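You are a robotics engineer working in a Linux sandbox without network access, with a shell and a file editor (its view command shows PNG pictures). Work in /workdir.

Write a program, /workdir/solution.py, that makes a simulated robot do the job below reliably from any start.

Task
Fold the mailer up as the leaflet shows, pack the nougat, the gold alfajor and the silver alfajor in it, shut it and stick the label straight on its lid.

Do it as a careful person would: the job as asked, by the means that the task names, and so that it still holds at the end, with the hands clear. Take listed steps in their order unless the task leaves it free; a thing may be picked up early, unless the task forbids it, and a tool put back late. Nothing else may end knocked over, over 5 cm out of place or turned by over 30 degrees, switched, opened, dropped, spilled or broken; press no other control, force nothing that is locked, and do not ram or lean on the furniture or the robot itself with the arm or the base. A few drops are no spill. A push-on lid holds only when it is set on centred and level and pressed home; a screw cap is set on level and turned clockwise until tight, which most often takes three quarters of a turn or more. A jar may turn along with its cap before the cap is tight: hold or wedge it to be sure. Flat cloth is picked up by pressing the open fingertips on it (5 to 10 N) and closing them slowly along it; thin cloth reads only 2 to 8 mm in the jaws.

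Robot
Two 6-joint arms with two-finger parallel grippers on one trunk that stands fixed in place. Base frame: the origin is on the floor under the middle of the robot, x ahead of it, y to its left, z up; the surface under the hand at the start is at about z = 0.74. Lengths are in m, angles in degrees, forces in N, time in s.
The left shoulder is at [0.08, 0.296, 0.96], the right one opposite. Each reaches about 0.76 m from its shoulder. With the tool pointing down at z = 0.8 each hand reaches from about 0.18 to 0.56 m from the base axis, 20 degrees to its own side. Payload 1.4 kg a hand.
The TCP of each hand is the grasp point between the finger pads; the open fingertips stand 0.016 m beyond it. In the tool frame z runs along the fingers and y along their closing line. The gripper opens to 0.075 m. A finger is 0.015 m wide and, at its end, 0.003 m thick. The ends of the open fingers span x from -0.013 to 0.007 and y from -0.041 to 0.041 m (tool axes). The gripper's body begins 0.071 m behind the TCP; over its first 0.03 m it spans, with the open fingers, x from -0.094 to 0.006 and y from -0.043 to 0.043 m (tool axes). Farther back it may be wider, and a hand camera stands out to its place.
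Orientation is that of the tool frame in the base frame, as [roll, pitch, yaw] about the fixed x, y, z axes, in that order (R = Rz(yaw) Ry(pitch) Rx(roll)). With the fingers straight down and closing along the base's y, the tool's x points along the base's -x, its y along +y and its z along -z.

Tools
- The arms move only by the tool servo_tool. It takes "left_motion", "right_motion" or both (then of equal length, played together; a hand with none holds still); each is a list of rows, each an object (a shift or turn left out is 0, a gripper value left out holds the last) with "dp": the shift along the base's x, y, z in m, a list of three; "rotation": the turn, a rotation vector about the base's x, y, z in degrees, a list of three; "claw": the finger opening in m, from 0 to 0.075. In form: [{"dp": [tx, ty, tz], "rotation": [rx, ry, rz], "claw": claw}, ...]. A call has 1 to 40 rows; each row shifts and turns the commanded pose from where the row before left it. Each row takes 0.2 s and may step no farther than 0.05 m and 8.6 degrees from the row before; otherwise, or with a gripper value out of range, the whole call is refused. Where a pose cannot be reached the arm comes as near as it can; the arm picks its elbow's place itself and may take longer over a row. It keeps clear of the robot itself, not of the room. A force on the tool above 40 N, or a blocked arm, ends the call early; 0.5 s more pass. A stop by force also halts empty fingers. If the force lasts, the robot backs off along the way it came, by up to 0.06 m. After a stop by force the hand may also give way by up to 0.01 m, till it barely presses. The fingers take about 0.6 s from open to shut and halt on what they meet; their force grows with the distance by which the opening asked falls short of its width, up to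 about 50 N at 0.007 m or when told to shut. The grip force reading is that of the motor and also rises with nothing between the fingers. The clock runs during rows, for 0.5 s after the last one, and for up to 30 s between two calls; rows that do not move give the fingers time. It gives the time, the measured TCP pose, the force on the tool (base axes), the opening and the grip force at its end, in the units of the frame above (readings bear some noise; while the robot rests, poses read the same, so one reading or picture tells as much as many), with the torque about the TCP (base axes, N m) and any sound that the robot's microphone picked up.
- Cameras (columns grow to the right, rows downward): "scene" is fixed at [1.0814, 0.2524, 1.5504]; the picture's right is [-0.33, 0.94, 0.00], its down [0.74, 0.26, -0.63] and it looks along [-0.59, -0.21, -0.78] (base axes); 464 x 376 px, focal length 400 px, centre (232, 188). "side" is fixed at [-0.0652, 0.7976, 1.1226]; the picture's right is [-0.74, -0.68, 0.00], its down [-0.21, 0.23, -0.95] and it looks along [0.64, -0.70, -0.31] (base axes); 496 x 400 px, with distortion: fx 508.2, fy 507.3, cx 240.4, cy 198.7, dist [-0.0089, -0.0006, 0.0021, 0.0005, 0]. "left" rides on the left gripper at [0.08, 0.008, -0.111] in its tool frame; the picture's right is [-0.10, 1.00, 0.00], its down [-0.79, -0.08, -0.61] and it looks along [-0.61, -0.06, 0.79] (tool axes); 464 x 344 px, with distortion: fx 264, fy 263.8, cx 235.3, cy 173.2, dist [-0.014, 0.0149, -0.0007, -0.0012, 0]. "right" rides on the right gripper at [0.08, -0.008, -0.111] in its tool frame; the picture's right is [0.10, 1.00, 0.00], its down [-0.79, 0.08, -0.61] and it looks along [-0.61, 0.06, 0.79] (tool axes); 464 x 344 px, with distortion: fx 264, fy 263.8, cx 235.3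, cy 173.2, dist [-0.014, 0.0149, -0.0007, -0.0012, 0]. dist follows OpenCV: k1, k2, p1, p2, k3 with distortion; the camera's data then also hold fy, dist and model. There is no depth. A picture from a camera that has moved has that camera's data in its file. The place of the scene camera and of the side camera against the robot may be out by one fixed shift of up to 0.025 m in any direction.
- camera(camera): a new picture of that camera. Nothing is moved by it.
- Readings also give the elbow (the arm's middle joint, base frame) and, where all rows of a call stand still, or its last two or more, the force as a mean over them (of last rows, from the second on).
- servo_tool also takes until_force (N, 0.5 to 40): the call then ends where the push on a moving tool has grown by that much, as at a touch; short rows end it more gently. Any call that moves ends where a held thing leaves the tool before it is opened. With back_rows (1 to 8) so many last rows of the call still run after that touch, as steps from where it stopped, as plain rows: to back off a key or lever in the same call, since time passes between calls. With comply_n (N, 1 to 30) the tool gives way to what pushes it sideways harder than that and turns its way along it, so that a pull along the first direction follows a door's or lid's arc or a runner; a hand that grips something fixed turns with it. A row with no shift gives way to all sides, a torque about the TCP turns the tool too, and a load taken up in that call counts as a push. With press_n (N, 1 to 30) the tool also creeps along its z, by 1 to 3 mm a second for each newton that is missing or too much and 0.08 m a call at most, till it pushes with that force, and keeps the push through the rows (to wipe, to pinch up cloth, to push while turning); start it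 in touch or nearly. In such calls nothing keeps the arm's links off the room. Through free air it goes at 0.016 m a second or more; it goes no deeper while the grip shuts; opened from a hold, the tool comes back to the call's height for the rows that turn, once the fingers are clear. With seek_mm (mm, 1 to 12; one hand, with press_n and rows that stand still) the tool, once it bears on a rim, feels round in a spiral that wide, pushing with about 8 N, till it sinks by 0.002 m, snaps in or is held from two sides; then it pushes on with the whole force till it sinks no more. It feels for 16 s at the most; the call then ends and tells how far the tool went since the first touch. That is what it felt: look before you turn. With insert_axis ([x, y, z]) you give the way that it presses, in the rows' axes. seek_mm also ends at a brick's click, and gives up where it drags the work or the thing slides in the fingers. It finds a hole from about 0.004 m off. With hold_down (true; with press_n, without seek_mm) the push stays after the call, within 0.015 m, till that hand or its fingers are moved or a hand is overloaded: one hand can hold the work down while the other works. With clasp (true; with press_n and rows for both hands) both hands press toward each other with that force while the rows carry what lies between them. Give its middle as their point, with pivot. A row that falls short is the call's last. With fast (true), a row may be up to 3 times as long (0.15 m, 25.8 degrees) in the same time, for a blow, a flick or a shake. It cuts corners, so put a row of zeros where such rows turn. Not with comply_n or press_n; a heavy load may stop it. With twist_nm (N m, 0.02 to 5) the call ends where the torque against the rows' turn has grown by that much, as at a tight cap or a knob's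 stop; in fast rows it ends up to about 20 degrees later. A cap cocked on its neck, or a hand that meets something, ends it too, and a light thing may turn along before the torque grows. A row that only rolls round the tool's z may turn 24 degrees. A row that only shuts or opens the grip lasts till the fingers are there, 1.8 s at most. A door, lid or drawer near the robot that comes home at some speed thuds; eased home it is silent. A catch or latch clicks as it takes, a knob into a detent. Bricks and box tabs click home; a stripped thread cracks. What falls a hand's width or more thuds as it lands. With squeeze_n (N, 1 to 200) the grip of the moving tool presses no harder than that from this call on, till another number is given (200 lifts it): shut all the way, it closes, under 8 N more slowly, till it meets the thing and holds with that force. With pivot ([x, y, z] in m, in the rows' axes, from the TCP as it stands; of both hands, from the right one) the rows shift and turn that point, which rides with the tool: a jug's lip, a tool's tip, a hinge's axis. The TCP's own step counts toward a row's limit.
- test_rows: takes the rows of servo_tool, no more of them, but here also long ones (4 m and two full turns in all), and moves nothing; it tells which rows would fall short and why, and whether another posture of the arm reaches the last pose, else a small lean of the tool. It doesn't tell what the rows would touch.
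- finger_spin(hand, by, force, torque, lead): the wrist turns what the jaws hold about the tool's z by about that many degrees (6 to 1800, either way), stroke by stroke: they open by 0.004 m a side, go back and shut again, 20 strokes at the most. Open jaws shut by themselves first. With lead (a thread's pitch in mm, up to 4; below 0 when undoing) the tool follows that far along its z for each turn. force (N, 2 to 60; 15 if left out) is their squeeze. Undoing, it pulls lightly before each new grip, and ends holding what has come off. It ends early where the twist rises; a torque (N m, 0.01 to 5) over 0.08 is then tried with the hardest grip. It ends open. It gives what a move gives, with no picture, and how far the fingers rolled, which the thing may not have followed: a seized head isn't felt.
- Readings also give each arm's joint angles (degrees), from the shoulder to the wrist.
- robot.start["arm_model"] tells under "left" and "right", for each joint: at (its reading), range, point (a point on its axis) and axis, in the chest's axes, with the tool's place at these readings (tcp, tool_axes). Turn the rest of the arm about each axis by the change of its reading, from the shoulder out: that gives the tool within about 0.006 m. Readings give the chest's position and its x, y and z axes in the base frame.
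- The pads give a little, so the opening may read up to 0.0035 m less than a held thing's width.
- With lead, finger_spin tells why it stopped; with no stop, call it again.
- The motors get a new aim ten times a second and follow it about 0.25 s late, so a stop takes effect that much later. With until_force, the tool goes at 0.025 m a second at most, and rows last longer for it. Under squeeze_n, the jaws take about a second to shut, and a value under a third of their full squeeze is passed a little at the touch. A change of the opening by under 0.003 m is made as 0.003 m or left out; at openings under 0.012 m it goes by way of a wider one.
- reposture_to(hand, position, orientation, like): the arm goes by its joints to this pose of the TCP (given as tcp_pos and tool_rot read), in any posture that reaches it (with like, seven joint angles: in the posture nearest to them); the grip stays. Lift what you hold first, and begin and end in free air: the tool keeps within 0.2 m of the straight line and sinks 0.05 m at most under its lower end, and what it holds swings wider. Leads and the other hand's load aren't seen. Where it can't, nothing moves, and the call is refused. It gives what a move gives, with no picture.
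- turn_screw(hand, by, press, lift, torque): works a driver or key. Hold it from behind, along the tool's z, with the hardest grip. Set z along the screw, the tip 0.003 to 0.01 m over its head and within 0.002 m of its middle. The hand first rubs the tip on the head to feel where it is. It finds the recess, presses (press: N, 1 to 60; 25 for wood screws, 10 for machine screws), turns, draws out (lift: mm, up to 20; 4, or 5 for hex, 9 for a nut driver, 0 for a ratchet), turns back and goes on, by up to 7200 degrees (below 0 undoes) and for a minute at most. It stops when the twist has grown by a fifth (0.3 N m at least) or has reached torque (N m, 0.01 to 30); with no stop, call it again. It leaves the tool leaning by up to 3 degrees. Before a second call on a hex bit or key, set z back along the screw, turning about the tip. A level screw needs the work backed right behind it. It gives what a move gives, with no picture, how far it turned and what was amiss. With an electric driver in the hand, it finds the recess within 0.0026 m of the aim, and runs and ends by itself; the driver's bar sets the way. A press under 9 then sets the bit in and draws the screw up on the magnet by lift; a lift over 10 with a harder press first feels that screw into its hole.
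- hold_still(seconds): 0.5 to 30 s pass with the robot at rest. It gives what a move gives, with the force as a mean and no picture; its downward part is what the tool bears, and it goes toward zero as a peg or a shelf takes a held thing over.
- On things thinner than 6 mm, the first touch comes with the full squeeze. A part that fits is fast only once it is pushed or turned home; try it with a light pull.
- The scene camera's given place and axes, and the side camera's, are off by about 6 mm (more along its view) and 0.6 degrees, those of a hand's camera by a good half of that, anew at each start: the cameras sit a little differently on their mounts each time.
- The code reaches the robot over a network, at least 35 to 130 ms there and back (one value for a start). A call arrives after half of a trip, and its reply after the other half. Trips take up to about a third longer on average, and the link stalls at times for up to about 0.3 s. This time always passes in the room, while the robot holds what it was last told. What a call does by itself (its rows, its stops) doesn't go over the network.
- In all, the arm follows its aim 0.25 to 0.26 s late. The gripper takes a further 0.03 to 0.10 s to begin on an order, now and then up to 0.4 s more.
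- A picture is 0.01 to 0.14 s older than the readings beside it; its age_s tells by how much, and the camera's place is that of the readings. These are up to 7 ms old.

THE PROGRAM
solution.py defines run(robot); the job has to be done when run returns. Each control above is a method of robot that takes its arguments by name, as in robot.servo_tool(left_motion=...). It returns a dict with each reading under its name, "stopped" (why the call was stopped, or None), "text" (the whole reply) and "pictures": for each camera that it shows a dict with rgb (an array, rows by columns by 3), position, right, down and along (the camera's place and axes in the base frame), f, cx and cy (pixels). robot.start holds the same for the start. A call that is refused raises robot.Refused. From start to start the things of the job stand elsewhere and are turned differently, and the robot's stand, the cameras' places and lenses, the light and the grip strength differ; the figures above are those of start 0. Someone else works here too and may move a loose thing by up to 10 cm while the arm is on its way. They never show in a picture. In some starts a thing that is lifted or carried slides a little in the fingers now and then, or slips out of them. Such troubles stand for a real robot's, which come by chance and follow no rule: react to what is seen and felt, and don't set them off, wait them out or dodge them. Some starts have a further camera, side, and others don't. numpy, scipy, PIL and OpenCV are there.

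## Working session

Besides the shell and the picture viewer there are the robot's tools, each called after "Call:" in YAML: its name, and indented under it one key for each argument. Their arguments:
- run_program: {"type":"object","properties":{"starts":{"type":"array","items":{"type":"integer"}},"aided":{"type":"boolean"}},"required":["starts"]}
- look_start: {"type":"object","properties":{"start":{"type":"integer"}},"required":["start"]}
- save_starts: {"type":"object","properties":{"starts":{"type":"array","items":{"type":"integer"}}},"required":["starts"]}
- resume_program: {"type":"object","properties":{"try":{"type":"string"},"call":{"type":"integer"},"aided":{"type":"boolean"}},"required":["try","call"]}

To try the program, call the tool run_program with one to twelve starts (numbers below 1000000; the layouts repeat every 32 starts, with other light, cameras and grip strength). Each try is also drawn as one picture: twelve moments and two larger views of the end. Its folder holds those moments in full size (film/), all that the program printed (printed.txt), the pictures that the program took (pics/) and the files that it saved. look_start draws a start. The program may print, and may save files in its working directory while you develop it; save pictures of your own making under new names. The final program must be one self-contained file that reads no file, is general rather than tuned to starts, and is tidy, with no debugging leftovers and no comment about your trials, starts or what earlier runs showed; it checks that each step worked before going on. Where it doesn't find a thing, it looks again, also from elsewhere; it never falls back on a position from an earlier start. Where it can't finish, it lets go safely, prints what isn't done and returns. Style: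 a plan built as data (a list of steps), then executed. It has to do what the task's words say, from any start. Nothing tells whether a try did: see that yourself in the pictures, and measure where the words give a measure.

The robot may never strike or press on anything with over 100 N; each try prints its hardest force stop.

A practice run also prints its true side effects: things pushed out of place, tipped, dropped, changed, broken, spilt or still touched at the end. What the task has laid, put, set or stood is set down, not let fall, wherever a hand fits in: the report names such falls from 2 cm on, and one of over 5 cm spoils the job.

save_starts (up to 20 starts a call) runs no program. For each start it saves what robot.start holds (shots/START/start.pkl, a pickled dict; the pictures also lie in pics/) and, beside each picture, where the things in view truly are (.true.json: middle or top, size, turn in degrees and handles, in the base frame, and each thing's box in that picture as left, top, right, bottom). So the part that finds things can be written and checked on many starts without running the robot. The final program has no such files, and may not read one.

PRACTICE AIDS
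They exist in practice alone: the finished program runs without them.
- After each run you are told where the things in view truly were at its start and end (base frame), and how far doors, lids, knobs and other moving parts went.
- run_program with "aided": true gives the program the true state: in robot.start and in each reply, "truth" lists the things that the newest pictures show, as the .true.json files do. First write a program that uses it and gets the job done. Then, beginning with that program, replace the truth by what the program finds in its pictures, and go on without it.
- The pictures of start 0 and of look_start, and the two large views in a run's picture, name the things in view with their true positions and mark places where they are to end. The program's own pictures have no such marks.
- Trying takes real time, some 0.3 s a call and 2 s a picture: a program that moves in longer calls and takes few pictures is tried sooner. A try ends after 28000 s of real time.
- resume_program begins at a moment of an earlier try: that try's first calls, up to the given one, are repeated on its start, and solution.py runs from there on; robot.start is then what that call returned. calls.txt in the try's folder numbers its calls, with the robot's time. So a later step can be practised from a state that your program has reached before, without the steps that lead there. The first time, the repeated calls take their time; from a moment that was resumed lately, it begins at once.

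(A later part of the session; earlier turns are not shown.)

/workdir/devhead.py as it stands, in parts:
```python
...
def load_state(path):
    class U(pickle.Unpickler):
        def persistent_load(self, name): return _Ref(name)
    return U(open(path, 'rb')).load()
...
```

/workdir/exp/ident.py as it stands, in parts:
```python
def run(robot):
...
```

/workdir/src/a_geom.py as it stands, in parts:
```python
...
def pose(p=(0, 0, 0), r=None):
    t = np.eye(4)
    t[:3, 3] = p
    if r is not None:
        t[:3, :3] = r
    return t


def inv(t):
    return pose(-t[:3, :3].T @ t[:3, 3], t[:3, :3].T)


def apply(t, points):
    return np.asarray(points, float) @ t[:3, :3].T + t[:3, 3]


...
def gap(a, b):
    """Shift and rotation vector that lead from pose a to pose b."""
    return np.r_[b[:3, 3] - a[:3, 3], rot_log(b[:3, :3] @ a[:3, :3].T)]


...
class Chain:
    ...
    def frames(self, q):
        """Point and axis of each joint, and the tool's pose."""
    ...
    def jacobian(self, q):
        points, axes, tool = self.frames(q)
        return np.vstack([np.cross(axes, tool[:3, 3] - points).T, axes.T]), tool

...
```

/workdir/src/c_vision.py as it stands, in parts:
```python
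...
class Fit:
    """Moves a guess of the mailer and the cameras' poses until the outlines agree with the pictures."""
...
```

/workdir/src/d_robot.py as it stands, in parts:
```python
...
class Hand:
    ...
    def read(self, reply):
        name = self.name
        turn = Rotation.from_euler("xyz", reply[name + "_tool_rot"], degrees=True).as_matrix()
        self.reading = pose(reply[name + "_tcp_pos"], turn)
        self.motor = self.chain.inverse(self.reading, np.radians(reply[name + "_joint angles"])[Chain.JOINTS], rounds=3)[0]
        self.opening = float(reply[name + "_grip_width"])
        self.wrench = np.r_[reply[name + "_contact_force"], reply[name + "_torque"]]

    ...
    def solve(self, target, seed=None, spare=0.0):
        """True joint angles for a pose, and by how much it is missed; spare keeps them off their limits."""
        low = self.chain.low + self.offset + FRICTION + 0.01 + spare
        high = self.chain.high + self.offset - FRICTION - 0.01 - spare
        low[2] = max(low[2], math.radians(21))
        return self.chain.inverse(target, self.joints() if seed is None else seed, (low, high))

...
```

Call:
run_program:
  starts: [14]
  aided: true

```text
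start 14: the program ran to its end; ended at 478 s after 286 calls; force stops 0; side effects: none; picture: runs/006_start14/film.png
truly, at the start (base frame, m): mailer middle [0.456, 0.097, 0.741], turned -85.0 degrees; nougat middle [0.643, 0.29, 0.748], turned -30.0 degrees; mailer inside top [0.46, 0.097, 0.743], turned -85.0 degrees; gold alfajor middle [0.465, -0.243, 0.749], turned -52.0 degrees; silver alfajor middle [0.514, -0.333, 0.749], turned 104.0 degrees; label middle [0.549, -0.16, 0.815], turned -93.0 degrees; mailer front wall middle [0.366, 0.089, 0.741], turned to -0.0 degrees (shut 90.0, open 0.0); mailer left front ear middle [0.358, 0.193, 0.741], turned to -0.0 degrees (shut 90.0, open 0.0); mailer right inner wall middle [0.473, -0.102, 0.741], turned to 0.0 degrees (shut 90.0, open 0.0); mailer left outer wall middle [0.445, 0.216, 0.741], turned to -0.0 degrees (shut 90.0, open 0.0); mailer right front ear middle [0.376, -0.015, 0.741], turned to -0.0 degrees (shut 90.0, open 0.0); mailer right wall top middle [0.469, -0.063, 0.741], turned to 0.0 degrees (shut 90.0, open 0.0); mailer left wall top middle [0.442, 0.256, 0.741], turned to 0.0 degrees (shut 90.0, open 0.0); mailer right outer wall middle [0.466, -0.023, 0.741], turned to -0.0 degrees (shut 90.0, open 0.0); mailer left inner wall middle [0.439, 0.295, 0.741], turned to 0.0 degrees (shut 90.0, open 0.0); label feeder middle [0.59, -0.163, 0.777], turned -93.0 degrees
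truly, at the end (base frame, m): mailer middle [0.455, 0.095, 0.742], turned -85.0 degrees; nougat middle [0.643, 0.29, 0.748], turned -30.0 degrees; mailer inside top [0.459, 0.096, 0.743], turned -85.0 degrees; gold alfajor middle [0.465, -0.243, 0.749], turned -52.0 degrees; silver alfajor middle [0.514, -0.333, 0.749], turned 104.0 degrees; label middle [0.554, -0.155, 0.815], turned -97.0 degrees; mailer left inner wall middle [0.438, 0.294, 0.742], turned to 0.0 degrees (shut 90.0, open 0.0); mailer left front ear middle [0.357, 0.191, 0.742], turned to 0.0 degrees (shut 90.0, open 0.0); mailer left wall top middle [0.441, 0.255, 0.741], turned to 0.0 degrees (shut 90.0, open 0.0); mailer left outer wall middle [0.445, 0.215, 0.741], turned to -0.0 degrees (shut 90.0, open 0.0); mailer front wall middle [0.365, 0.088, 0.742], turned to -0.0 degrees (shut 90.0, open 0.0); steel spout middle [0.341, -0.675, 0.764], turned -90.0 degrees; mailer left back ear middle [0.535, 0.207, 0.742], turned to 0.0 degrees (shut 90.0, open 0.0); soda charger middle [0.45, -0.655, 0.78], turned -90.0 degrees; mailer right inner wall middle [0.473, -0.103, 0.742], turned to -0.0 degrees (shut 90.0, open 0.0); mailer right wall top middle [0.469, -0.064, 0.742], turned to -0.0 degrees (shut 90.0, open 0.0)
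truly, parts that move: mailer front wall turns from 90 (shut) to 0 (open) degrees: -0 at the start, -0 to -0 on the way, -0 at the end; mailer left front ear turns from 90 (shut) to 0 (open) degrees: -0 at the start, -0 to -0 on the way, 0 at the end; mailer right inner wall turns from 90 (shut) to 0 (open) degrees: 0 at the start, 0 to 0 on the way, -0 at the end; mailer left outer wall turns from 90 (shut) to 0 (open) degrees: -0 at the start, -0 to -0 on the way, -0 at the end; mailer right front ear turns from 90 (shut) to 0 (open) degrees: -0 at the start, -0 to -0 on the way, 0 at the end; mailer right wall top turns from 90 (shut) to 0 (open) degrees: 0 at the start, 0 to 0 on the way, -0 at the end; mailer left wall top turns from 90 (shut) to 0 (open) degrees: 0 at the start, 0 to 0 on the way, 0 at the end; mailer right outer wall turns from 90 (shut) to 0 (open) degrees: -0 at the start, -0 to -0 on the way, 0 at the end
left [(259, 270)]
left [(256, 276)]
left [(249, 271)]
left [(246, 261)]
left [(157, 185)]
right [(257, 268)]
right [(185, 212)]
right [(214, 244)]
right [(237, 256)]
right [(142, 182)]
calibration 0.91 [-2.  -0.8  1.5  1.3 -1.9 -1.8] [ 0.3 -0.3  1.2 -0.8 -1.8  3.4] [-0.003   0.0055  0.0001  0.0203]
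scene [(197, 230)]
side [(288, 373)]
== saved cal call 25 sim 47 real 69
[0.4488 0.1072 0.7415] 6.458797878192882 [0.456, 0.097, 0.741] 5.0
== saved end call 286 sim 478 real 503
```

```bash
cd /workdir; cat > exp/ident_a.py <<'E'
exec(open('/workdir/dev.py').read())
rig=load_state('runs/006_start14/state_end.pkl')['obj']
def grav(ch,q):
    P,A,T=ch.frames(q)
    masses=[(1.47,(P[1]+P[2])/2,1),(0.98,(P[2]+P[3])/2,2),(0.47,P[4],3),(0.4,P[5],4),(0.7,apply(T,[-0.04,0,-0.1]),5)]
    return np.array([sum(np.cross(c-P[j],[0,0,-9.81*m])@A[j] for m,c,k in masses if k>=j) for j in range(6)])
for h in rig.hands.values():
    L=[l for l in rig.LOG if l[0]==h.name]
    for k in range(4):
        E=np.array([l[6] for l in L if l[1]==k]); print(h.name,k,'err mm med/max',np.median(np.linalg.norm(E[:,:3],axis=1)*1000).round(1),np.sort(np.linalg.norm(E[:,:3],axis=1)*1000)[-3:].round(1))
    dq=np.array([l[3]-l[2] for l in L]); tau=np.array([h.chain.jacobian(l[2])[0].T@l[5] for l in L]); G=np.array([grav(h.chain,l[2]) for l in L]); S=np.array([l[4] for l in L]); K=np.array([l[1] for l in L])
    for j in range(6):
        A=np.c_[dq[:,j],np.ones(len(dq)),G[:,j]]; c=np.linalg.lstsq(A,tau[:,j],rcond=None)[0]
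        out='  j%d tau=%s sd %.2f |'%(j+1,c.round(2),np.std(A@c-tau[:,j]))
        for k in (0,1):
            m=K==k; g=G[m,j]; s=S[m,j]; A=np.c_[s,s*np.abs(g),np.ones(m.sum()),g]; y=np.degrees(dq[m,j]); c=np.linalg.solve(A.T@A+np.diag([0,.05,0,.05]),A.T@y)
            out+=' k%d fr %.2f %s sd %.2f'%(k,np.median(y*s),c.round(2),np.std(A@c-y))
        print(out,'g',G[:,j].min().round(1),G[:,j].max().round(1))
M=rig.mailer
for v in rig.PIC:
    f=Fit([v],M); c0=v.covariance; v.covariance=c0*25; f.run(16); h=rig.hands[v.name]; g=gap(v.prior@inv(h.mount),v.pose@inv(h.mount)); print(v.name[0],f.agreement[0],(g[:3]*1000).round(1),np.degrees(g[3:]).round(1),end=' ; ')
E
python3 exp/ident_a.py
```

```text
left 0 err mm med/max 3.9 [7.4 7.5 8.7]
left 1 err mm med/max 5.7 [ 8.7  9.8 11.4]
left 2 err mm med/max 4.0 [7.3 7.5 8.9]
left 3 err mm med/max 2.1 [4.8 5.5 6.7]
  j1 tau=[-58.63   0.11   0.  ] sd 0.48 | k0 fr 0.40 [0.42 0.   0.14 0.  ] sd 0.11 k1 fr 0.47 [0.4  0.   0.13 0.  ] sd 0.12 g 0.0 0.0
  j2 tau=[-2.11  0.07  0.08] sd 1.13 | k0 fr 1.60 [ 0.09  0.15 -0.39  0.02] sd 0.15 k1 fr 1.58 [ 0.51  0.1  -0.31  0.02] sd 0.23 g 4.5 13.0
  j3 tau=[-114.2    -0.51   -0.14] sd 1.20 | k0 fr 1.44 [-0.92  0.4  -0.84  0.06] sd 0.31 k1 fr 0.66 [ 0.37  0.14  0.86 -0.28] sd 0.37 g 4.2 6.0
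  j4 tau=[25.16 -0.22  0.41] sd 1.67 | k0 fr 0.96 [ 1.01 -0.03  0.3  -0.03] sd 0.32 k1 fr 1.22 [ 1.09  0.15  0.27 -0.02] sd 0.32 g 0.2 1.3
  j5 tau=[-2.56  0.1   0.24] sd 0.30 | k0 fr 1.04 [ 0.92  0.41  0.16 -0.74] sd 0.14 k1 fr 1.05 [0.95 0.42 0.16 0.66] sd 0.13 g -0.2 0.2
  j6 tau=[-7.75  0.02  3.02] sd 0.24 | k0 fr 0.99 [ 0.94 -0.03  0.19 -0.24] sd 0.18 k1 fr 0.87 [ 0.81  0.01  0.18 -0.2 ] sd 0.15 g -0.0 0.0
right 0 err mm med/max 5.1 [10.4 13.  22.1]
right 1 err mm med/max 5.1 [10.7 16.3 38.3]
right 2 err mm med/max 2.3 [ 7.3  7.8 35.7]
right 3 err mm med/max 2.5 [11.1 33.  36.9]
  j1 tau=[-74.34   0.07   0.  ] sd 0.65 | k0 fr 0.36 [ 0.41  0.   -0.01  0.  ] sd 0.20 k1 fr 0.34 [ 0.38  0.   -0.04  0.  ] sd 0.43 g 0.0 0.0
  j2 tau=[-12.27   0.84  -0.01] sd 1.79 | k0 fr 1.96 [ 0.25  0.15 -0.01 -0.01] sd 0.30 k1 fr 2.02 [ 0.41  0.14 -1.45  0.13] sd 0.37 g 9.1 14.2
  j3 tau=[-82.48  -1.6    0.14] sd 1.95 | k0 fr 1.21 [ 0.6   0.1   1.14 -0.33] sd 0.35 k1 fr 1.40 [ 0.5   0.12  3.66 -0.81] sd 0.77 g 4.7 6.4
  j4 tau=[10.72 -0.23  0.9 ] sd 2.12 | k0 fr 1.34 [ 1.56 -0.05  0.06  0.1 ] sd 0.64 k1 fr 1.63 [ 1.72 -0.09  0.21 -0.03] sd 0.84 g 0.2 1.6
  j5 tau=[-9.48 -0.08 -0.88] sd 0.41 | k0 fr 0.89 [ 0.86 -0.85  0.1  -0.39] sd 0.50 k1 fr 0.84 [0.8  2.39 0.15 1.65] sd 0.81 g -0.2 0.2
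  j6 tau=[-7.71  0.02  5.6 ] sd 0.26 | k0 fr 1.00 [ 0.98 -0.04 -0.1   0.09] sd 0.17 k1 fr 0.92 [ 0.96 -0.06 -0.06  0.94] sd 0.40 g -0.0 0.0
l (152, 155) [ 0.3  0.9 -0.8] [-0.  -0.   0.1] ; l (179, 212) [ 0.4  1.2 -0.2] [0.  0.1 0. ] ; l (162, 172) [-0.5  2.2 -1.8] [-0.2  0.1  0.3] ; l (124, 143) [-0.5  1.5 -0.6] [ 0.2  0.2 -0. ] ; l (81, 91) [-1.6  1.8 -1.7] [ 0.1  0.4 -0.1] ; l (201, 204) [-1.   1.6 -0.5] [-0.1  0.1  0.1] ; l (179, 197) [0.5 1.2 0.1] [-0.   0.5  0.2] ; l (139, 153) [-0.9  3.3 -1.8] [ 0.1  0.4 -0.2] ; l (219, 246) [ 0.2  2.3 -0.9] [0.1 0.5 0.1] ; l (122, 141) [-1.9  3.6 -1.5] [-0.2  0.6  0.1] ; r (213, 232) [ 1.1 -0.1  0.4] [-0.2  0.2  0.2] ; r (152, 182) [-0.7  3.   5.7] [ 0.4 -0.2 -0.2] ; r (122, 124) [-2.2 -2.3 -1.2] [-0.1  0.5  0.5] ; r (194, 220) [ 2.  -0.3  0.8] [0.  0.3 0.6] ; r (117, 119) [-1.5 -0.5 -1.2] [-0.2  0.1  0.3] ; r (161, 187) [-1.2  2.2  4.6] [ 0.1 -0.1  0.9] ; r (179, 197) [-1.3  0.9  1.3] [0.  0.5 0.2] ; r (75, 88) [-0.3 -2.9 -3. ] [-0.3  0.4 -0.3] ; r (181, 197) [1.2 2.4 3. ] [0.3 0.1 0.4] ; r (189, 208) [-0.8  2.4  0.8] [0.3 0.1 0.1] ; 
```

```bash
cd /workdir; cat > exp/ident_b.py <<'E'
exec(open('/workdir/exp/ident_a.py').read().split("for h in rig.hands")[0])
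h=rig.left; L=[l for l in rig.LOG if l[0]=='left']
# wrench hypothesis
dq=np.array([l[3]-l[2] for l in L]); F=np.array([l[5] for l in L])
for name in ('tcp3','wrist3','pinv'):
    X=[]
    for l in L:
        P,A,T=h.chain.frames(l[2]); J=h.chain.jacobian(l[2])[0]
        if name=='tcp3': M=np.c_[np.linalg.inv(J[:3,:3].T),np.zeros((3,3))]
        if name=='wrist3': M=np.c_[np.linalg.inv(np.cross(A[:3],P[3]-P[:3])),np.zeros((3,3))]
        if name=='pinv': M=np.linalg.pinv(J[:3].T)
        X.append(M*(l[3]-l[2]))
    X=np.vstack(X); c=np.linalg.lstsq(X,F[:,:3].ravel(),rcond=None)[0]; print(name,c,np.std(X@c-F[:,:3].ravel()))
for j in (1,2,3):
    print('joint',j+1,'(lead before, lead asked, moved, lead after) / predicted band')
    out=[]
    for a,b in zip(L,L[1:]):
        if b[1]>=2 and abs(b[3][j]-a[3][j])>0.001:
            g=abs(grav(h.chain,a[2])[j]); band=[0,0.32+0.14*g,0.48+0.13*g,1.0+0.14*g][j]
            out.append('%.1f %.1f %.2f %.1f/%.1f'%(*np.degrees([a[3][j]-a[2][j],b[3][j]-a[2][j],b[2][j]-a[2][j],b[3][j]-b[2][j]]),band))
    print(' | '.join(out[:24]))
E
python3 exp/ident_b.py
```

```text
tcp3 [-49.7022 -47.9696 -37.003    0.       0.       0.    ] 2.9416932387238743
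wrist3 [-38.446  -52.9563 -26.6444   0.       0.       0.    ] 1.7805108345970329
pinv [-55.1568 -56.7254 -93.15   -12.1313   5.3407  29.3631] 3.0654004713097986
joint 2 (lead before, lead asked, moved, lead after) / predicted band
0.8 -2.3 -1.09 -1.2/1.0 | -1.2 1.7 0.96 0.7/1.0 | -1.7 -1.8 -0.46 -1.3/1.6 | -1.3 1.9 0.42 1.5/1.6 | -1.7 -1.8 -0.20 -1.6/1.8 | -1.6 1.7 0.12 1.5/1.8 | 1.3 -1.9 -0.74 -1.2/1.2 | -1.2 1.8 0.66 1.1/1.2 | 1.1 -2.1 -0.19 -1.9/1.5 | -1.9 -2.4 -0.25 -2.2/1.6 | -1.4 1.8 0.63 1.2/1.3 | 1.2 -1.8 -0.68 -1.1/1.3 | -1.7 -1.9 -0.14 -1.8/1.8 | -2.0 -2.5 -0.20 -2.3/2.1 | -2.3 -2.5 -0.33 -2.2/2.0 | -1.8 -1.9 -0.39 -1.5/1.5 | -1.5 1.8 0.20 1.6/1.5 | -2.4 -3.1 -0.87 -2.2/1.9 | -2.2 1.7 0.19 1.5/1.9 | 1.5 -1.7 -0.24 -1.4/1.7 | -1.4 -1.5 0.00 -1.5/1.7 | -1.9 -2.2 -0.44 -1.7/1.6 | -1.7 1.7 0.40 1.3/1.6 | -2.1 -2.6 -0.58 -2.0/1.9
joint 3 (lead before, lead asked, moved, lead after) / predicted band
-0.1 -2.4 -0.74 -1.7/1.1 | -1.7 -2.3 -0.56 -1.7/1.1 | 0.6 -1.7 -0.12 -1.6/1.2 | -1.6 -2.2 -0.28 -1.9/1.2 | 0.3 -2.1 -0.17 -1.9/1.2 | -1.9 -2.8 -1.26 -1.5/1.2 | 0.6 -1.8 -0.18 -1.6/1.1 | -1.6 -2.1 -0.92 -1.2/1.1 | -1.3 -1.4 -0.62 -0.8/1.2 | -0.8 1.6 0.56 1.1/1.2 | 0.8 -1.5 0.09 -1.6/1.2 | -1.6 -2.1 -0.18 -2.0/1.2 | 0.7 -1.6 -0.12 -1.5/1.2 | -1.5 -2.0 -0.55 -1.5/1.2 | 0.3 -2.0 -0.74 -1.3/1.2 | -1.3 -1.6 -0.10 -1.5/1.2 | 0.9 -1.4 -0.07 -1.4/1.1 | -1.4 -1.7 -0.13 -1.6/1.1 | 1.1 1.1 0.42 0.7/1.2 | 0.7 -1.6 -0.44 -1.2/1.2 | -2.0 -2.8 -1.25 -1.6/1.2 | -1.6 1.6 1.38 0.2/1.2 | 0.7 -1.7 0.04 -1.7/1.2 | -1.7 -2.4 -0.62 -1.8/1.2
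joint 4 (lead before, lead asked, moved, lead after) / predicted band
1.6 1.7 0.49 1.2/1.1 | 1.2 -2.0 -1.48 -0.5/1.1 | -1.2 1.9 0.89 1.0/1.2 | 1.0 -1.8 -0.20 -1.6/1.2 | -1.1 2.0 0.61 1.4/1.1 | 1.4 1.6 0.28 1.3/1.1 | -0.7 2.4 1.10 1.3/1.0 | 1.3 1.4 0.49 0.9/1.0 | -1.2 1.9 0.74 1.1/1.1 | 1.1 -1.8 -0.40 -1.4/1.1 | 1.3 -1.8 -0.58 -1.2/1.1 | -1.2 -1.1 -0.12 -1.0/1.1 | 1.2 -2.0 -1.59 -0.4/1.2 | -0.4 2.5 1.14 1.4/1.2 | -1.0 2.1 0.94 1.2/1.1 | 1.2 -1.7 -0.83 -0.9/1.1 | -0.8 2.3 1.56 0.8/1.1 | 0.8 -2.1 -1.04 -1.1/1.1 | 1.0 -2.1 -1.30 -0.8/1.1 | -0.8 2.0 0.91 1.1/1.1 | -1.4 1.7 0.97 0.7/1.1 | 0.7 -2.2 -0.98 -1.2/1.1 | 1.8 2.2 0.87 1.3/1.2 | 1.3 -2.1 -1.52 -0.6/1.2
```

```bash
cd /workdir && ls -la . src exp && cat build.sh devhead.py dev.py
```

```text
.:
total 108
drwxr-xr-x  9 agent agent  4096 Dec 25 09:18 .
drwxr-xr-x 22 root  root   4096 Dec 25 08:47 ..
-rwxr-xr-x  1 agent agent   163 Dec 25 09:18 build.sh
-rw-r--r--  1 agent agent  1893 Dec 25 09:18 dev.py
-rw-r--r--  1 agent agent  2451 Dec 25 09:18 devhead.py
drwxr-xr-x  2 agent agent  4096 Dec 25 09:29 exp
-rw-r--r--  1 agent agent   452 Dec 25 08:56 lay.py
-rw-r--r--  1 agent agent   632 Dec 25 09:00 mont.py
drwxr-xr-x  2 agent agent  4096 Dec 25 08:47 pics
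drwxr-xr-x  6 agent agent  4096 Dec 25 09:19 runs
drwxr-xr-x 34 agent agent  4096 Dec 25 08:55 shots
-rw-r--r--  1 agent agent 45026 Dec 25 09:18 solution.py
drwxr-xr-x  2 agent agent  4096 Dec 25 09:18 src
drwxr-xr-x  3 agent agent  4096 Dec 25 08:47 start0
-rw-r--r--  1 agent agent   268 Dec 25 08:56 up.py
drwxr-xr-x  2 agent agent  4096 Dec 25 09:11 v

exp:
total 60
drwxr-xr-x 2 agent agent 4096 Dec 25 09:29 .
drwxr-xr-x 9 agent agent 4096 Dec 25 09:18 ..
-rw-r--r-- 1 agent agent 1090 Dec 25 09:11 cal1.py
-rw-r--r-- 1 agent agent 2373 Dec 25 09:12 cal2.py
-rw-r--r-- 1 agent agent 1276 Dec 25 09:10 col.py
-rw-r--r-- 1 agent agent  537 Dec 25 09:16 find1.py
-rw-r--r-- 1 agent agent  962 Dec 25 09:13 finger.py
-rw-r--r-- 1 agent agent 2863 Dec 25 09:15 finger2.py
-rw-r--r-- 1 agent agent 1747 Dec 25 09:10 grip.py
-rw-r--r-- 1 agent agent 1275 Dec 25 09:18 ident.py
-rw-r--r-- 1 agent agent 1649 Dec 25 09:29 ident_a.py
-rw-r--r-- 1 agent agent 1162 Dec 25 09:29 ident_b.py
-rw-r--r-- 1 agent agent 4399 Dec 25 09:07 outline.py
-rw-r--r-- 1 agent agent 2271 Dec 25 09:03 servo1.py

src:
total 60
drwxr-xr-x 2 agent agent  4096 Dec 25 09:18 .
drwxr-xr-x 9 agent agent  4096 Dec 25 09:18 ..
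-rw-r--r-- 1 agent agent  4128 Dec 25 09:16 a_geom.py
-rw-r--r-- 1 agent agent  6169 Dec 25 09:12 b_model.py
-rw-r--r-- 1 agent agent 15836 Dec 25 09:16 c_vision.py
-rw-r--r-- 1 agent agent 10419 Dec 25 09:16 d_robot.py
-rw-r--r-- 1 agent agent  4748 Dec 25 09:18 e_calib.py
#!/bin/bash
# build.sh exp/x.py : dev build
cd /workdir; cat src/*.py devhead.py "$@" > solution.py; python3 -c "import ast;ast.parse(open('solution.py').read())"

# ---- development only
import pickle, os, time, json
np.set_printoptions(precision=4, suppress=True, linewidth=200)
T0 = time.time()
def trace(*a):
    print(*a, flush=True)
class Counted:
    """robot proxy which counts the calls"""
    def __init__(self, robot, n=0):
        self.r, self.n, self.start, self.Refused, self.truth, self.sounds = robot, n, robot.start, robot.Refused, {}, []
        self.note(robot.start)
    def note(self, rep):
        for t in rep.get('truth', []) or []: self.truth[t['name']] = t
        self.fresh = {t['name']: t for t in rep.get('truth', []) or []}
    def __getattr__(self, k):
        if k.startswith('__'): raise AttributeError(k)
        def f(**kw):
            rep = getattr(self.r, k)(**kw); self.n += 1; self.note(rep)
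            for line in rep['text'].split('\n'):
                if not line.startswith(('time', 'left_', 'right_', 'chest', 'left joints', 'right joints', 'taken', 'truth')) and k != 'camera':
                    trace('   [%d %s] %s' % (self.n, k, line[:220]))
            return rep
        return f
def save(obj, tag):
    rig = obj if isinstance(obj, Rig) else obj.rig
    r = rig.robot; rig.robot = None
    d = {'obj': obj, 'n': r.n, 'truth': r.truth}
    import copyreg, io
    class P(pickle.Pickler):
        def reducer_override(self, o):
            if type(o).__name__ in DEVCLASSES and not isinstance(o, type):
                return (getattr, (_Ref(type(o).__name__), 'blank'), o.__dict__)
            if isinstance(o, _Ref): return (__import__('operator').itemgetter(0), ([o],))
            return NotImplemented
        def persistent_id(self, o):
            return o.name if isinstance(o, _Ref) else None
    P(open('state_%s.pkl' % tag, 'wb')).dump(d); rig.robot = r
    trace('== saved', tag, 'call', r.n, 'sim %.0f' % rig.reply['time'], 'real %.0f' % (time.time() - T0))
DEVCLASSES = ('Rig', 'Hand', 'Chain', 'Mailer', 'View', 'Job', 'Thing', 'Fit')
class _Ref:
    def __init__(self, name): self.name = name
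    @property
    def blank(self): c = globals()[self.name]; return c.__new__(c)
def load_state(path):
    class U(pickle.Unpickler):
        def persistent_load(self, name): return _Ref(name)
    return U(open(path, 'rb')).load()
def load(robot, path):
    d = load_state(path); obj = d['obj']; rig = obj if isinstance(obj, Rig) else obj.rig
    rig.robot = Counted(robot, d['n']); rig.robot.truth = {**d['truth'], **rig.robot.truth}
    return obj
import pickle,json,glob,os,sys,time
for f in sorted(glob.glob('/workdir/src/*.py')): exec(compile(open(f).read(),f,'exec'))
exec(open('/workdir/devhead.py').read())
def truth_of(s):
    T={}
    for f in glob.glob(f'/workdir/shots/{s}/pics/*.true.json'):
        for t in json.load(open(f))['things']: T.setdefault(t['name'],t)
    return T
def start_of(s): return pickle.load(open(f'/workdir/shots/{s}/start.pkl','rb'))
def true_frame(m): return pose([*m['centre'][:2],0.7415],rot(EZ,m['yaw']+90))
def overlay(view,mailer,scale=2,flip=False):
    img=cv2.resize(view.rgb.astype('u1'),None,fx=scale,fy=scale,interpolation=cv2.INTER_CUBIC)
    hid=cv2.resize(view.hidden,None,fx=scale,fy=scale); cs,_=cv2.findContours(hid,cv2.RETR_LIST,cv2.CHAIN_APPROX_NONE); cv2.drawContours(img,cs,-1,(90,90,255),1)
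    if mailer is not None:
        poses=mailer.poses(); P=np.einsum("nij,nj->ni",poses[EDGE_OWNER,:3,:3],EDGE_POINT)+poses[EDGE_OWNER,:3,3]
        f,r=cast(poses,view.pose[:3,3],P); uv,z=view.project(P); vis=(r>1-0.005/np.maximum(z,.01))&(z>0.02)
        for u in uv[vis]: cv2.circle(img,tuple(np.round((u+.5)*scale-.5).astype(int)),0,(255,255,0),-1)
        o,pts,px,n,w=outline_in(view,poses)
        if len(px):
            off,found,seen=find_rims(view,px,n,3)
            for u,f in zip(px,found&(abs(off)<1.5)): cv2.circle(img,tuple(np.round((u+.5)*scale-.5).astype(int)),1,(0,255,0) if f else (255,0,0),-1)
    return np.ascontiguousarray(img[::-1,::-1]) if flip else img
def tile(imgs,path,cols=2,labels=None):
    h=max(i.shape[0] for i in imgs); w=max(i.shape[1] for i in imgs); W=np.zeros((h*((len(imgs)+cols-1)//cols),w*cols,3),'u1')
    for k,i in enumerate(imgs):
        W[h*(k//cols):h*(k//cols)+i.shape[0],w*(k%cols):w*(k%cols)+i.shape[1]]=i
        if labels: cv2.putText(W,str(labels[k]),(w*(k%cols)+3,h*(k//cols)+14),0,0.5,(255,255,0))
    cv2.imwrite(path,W[...,::-1])
```

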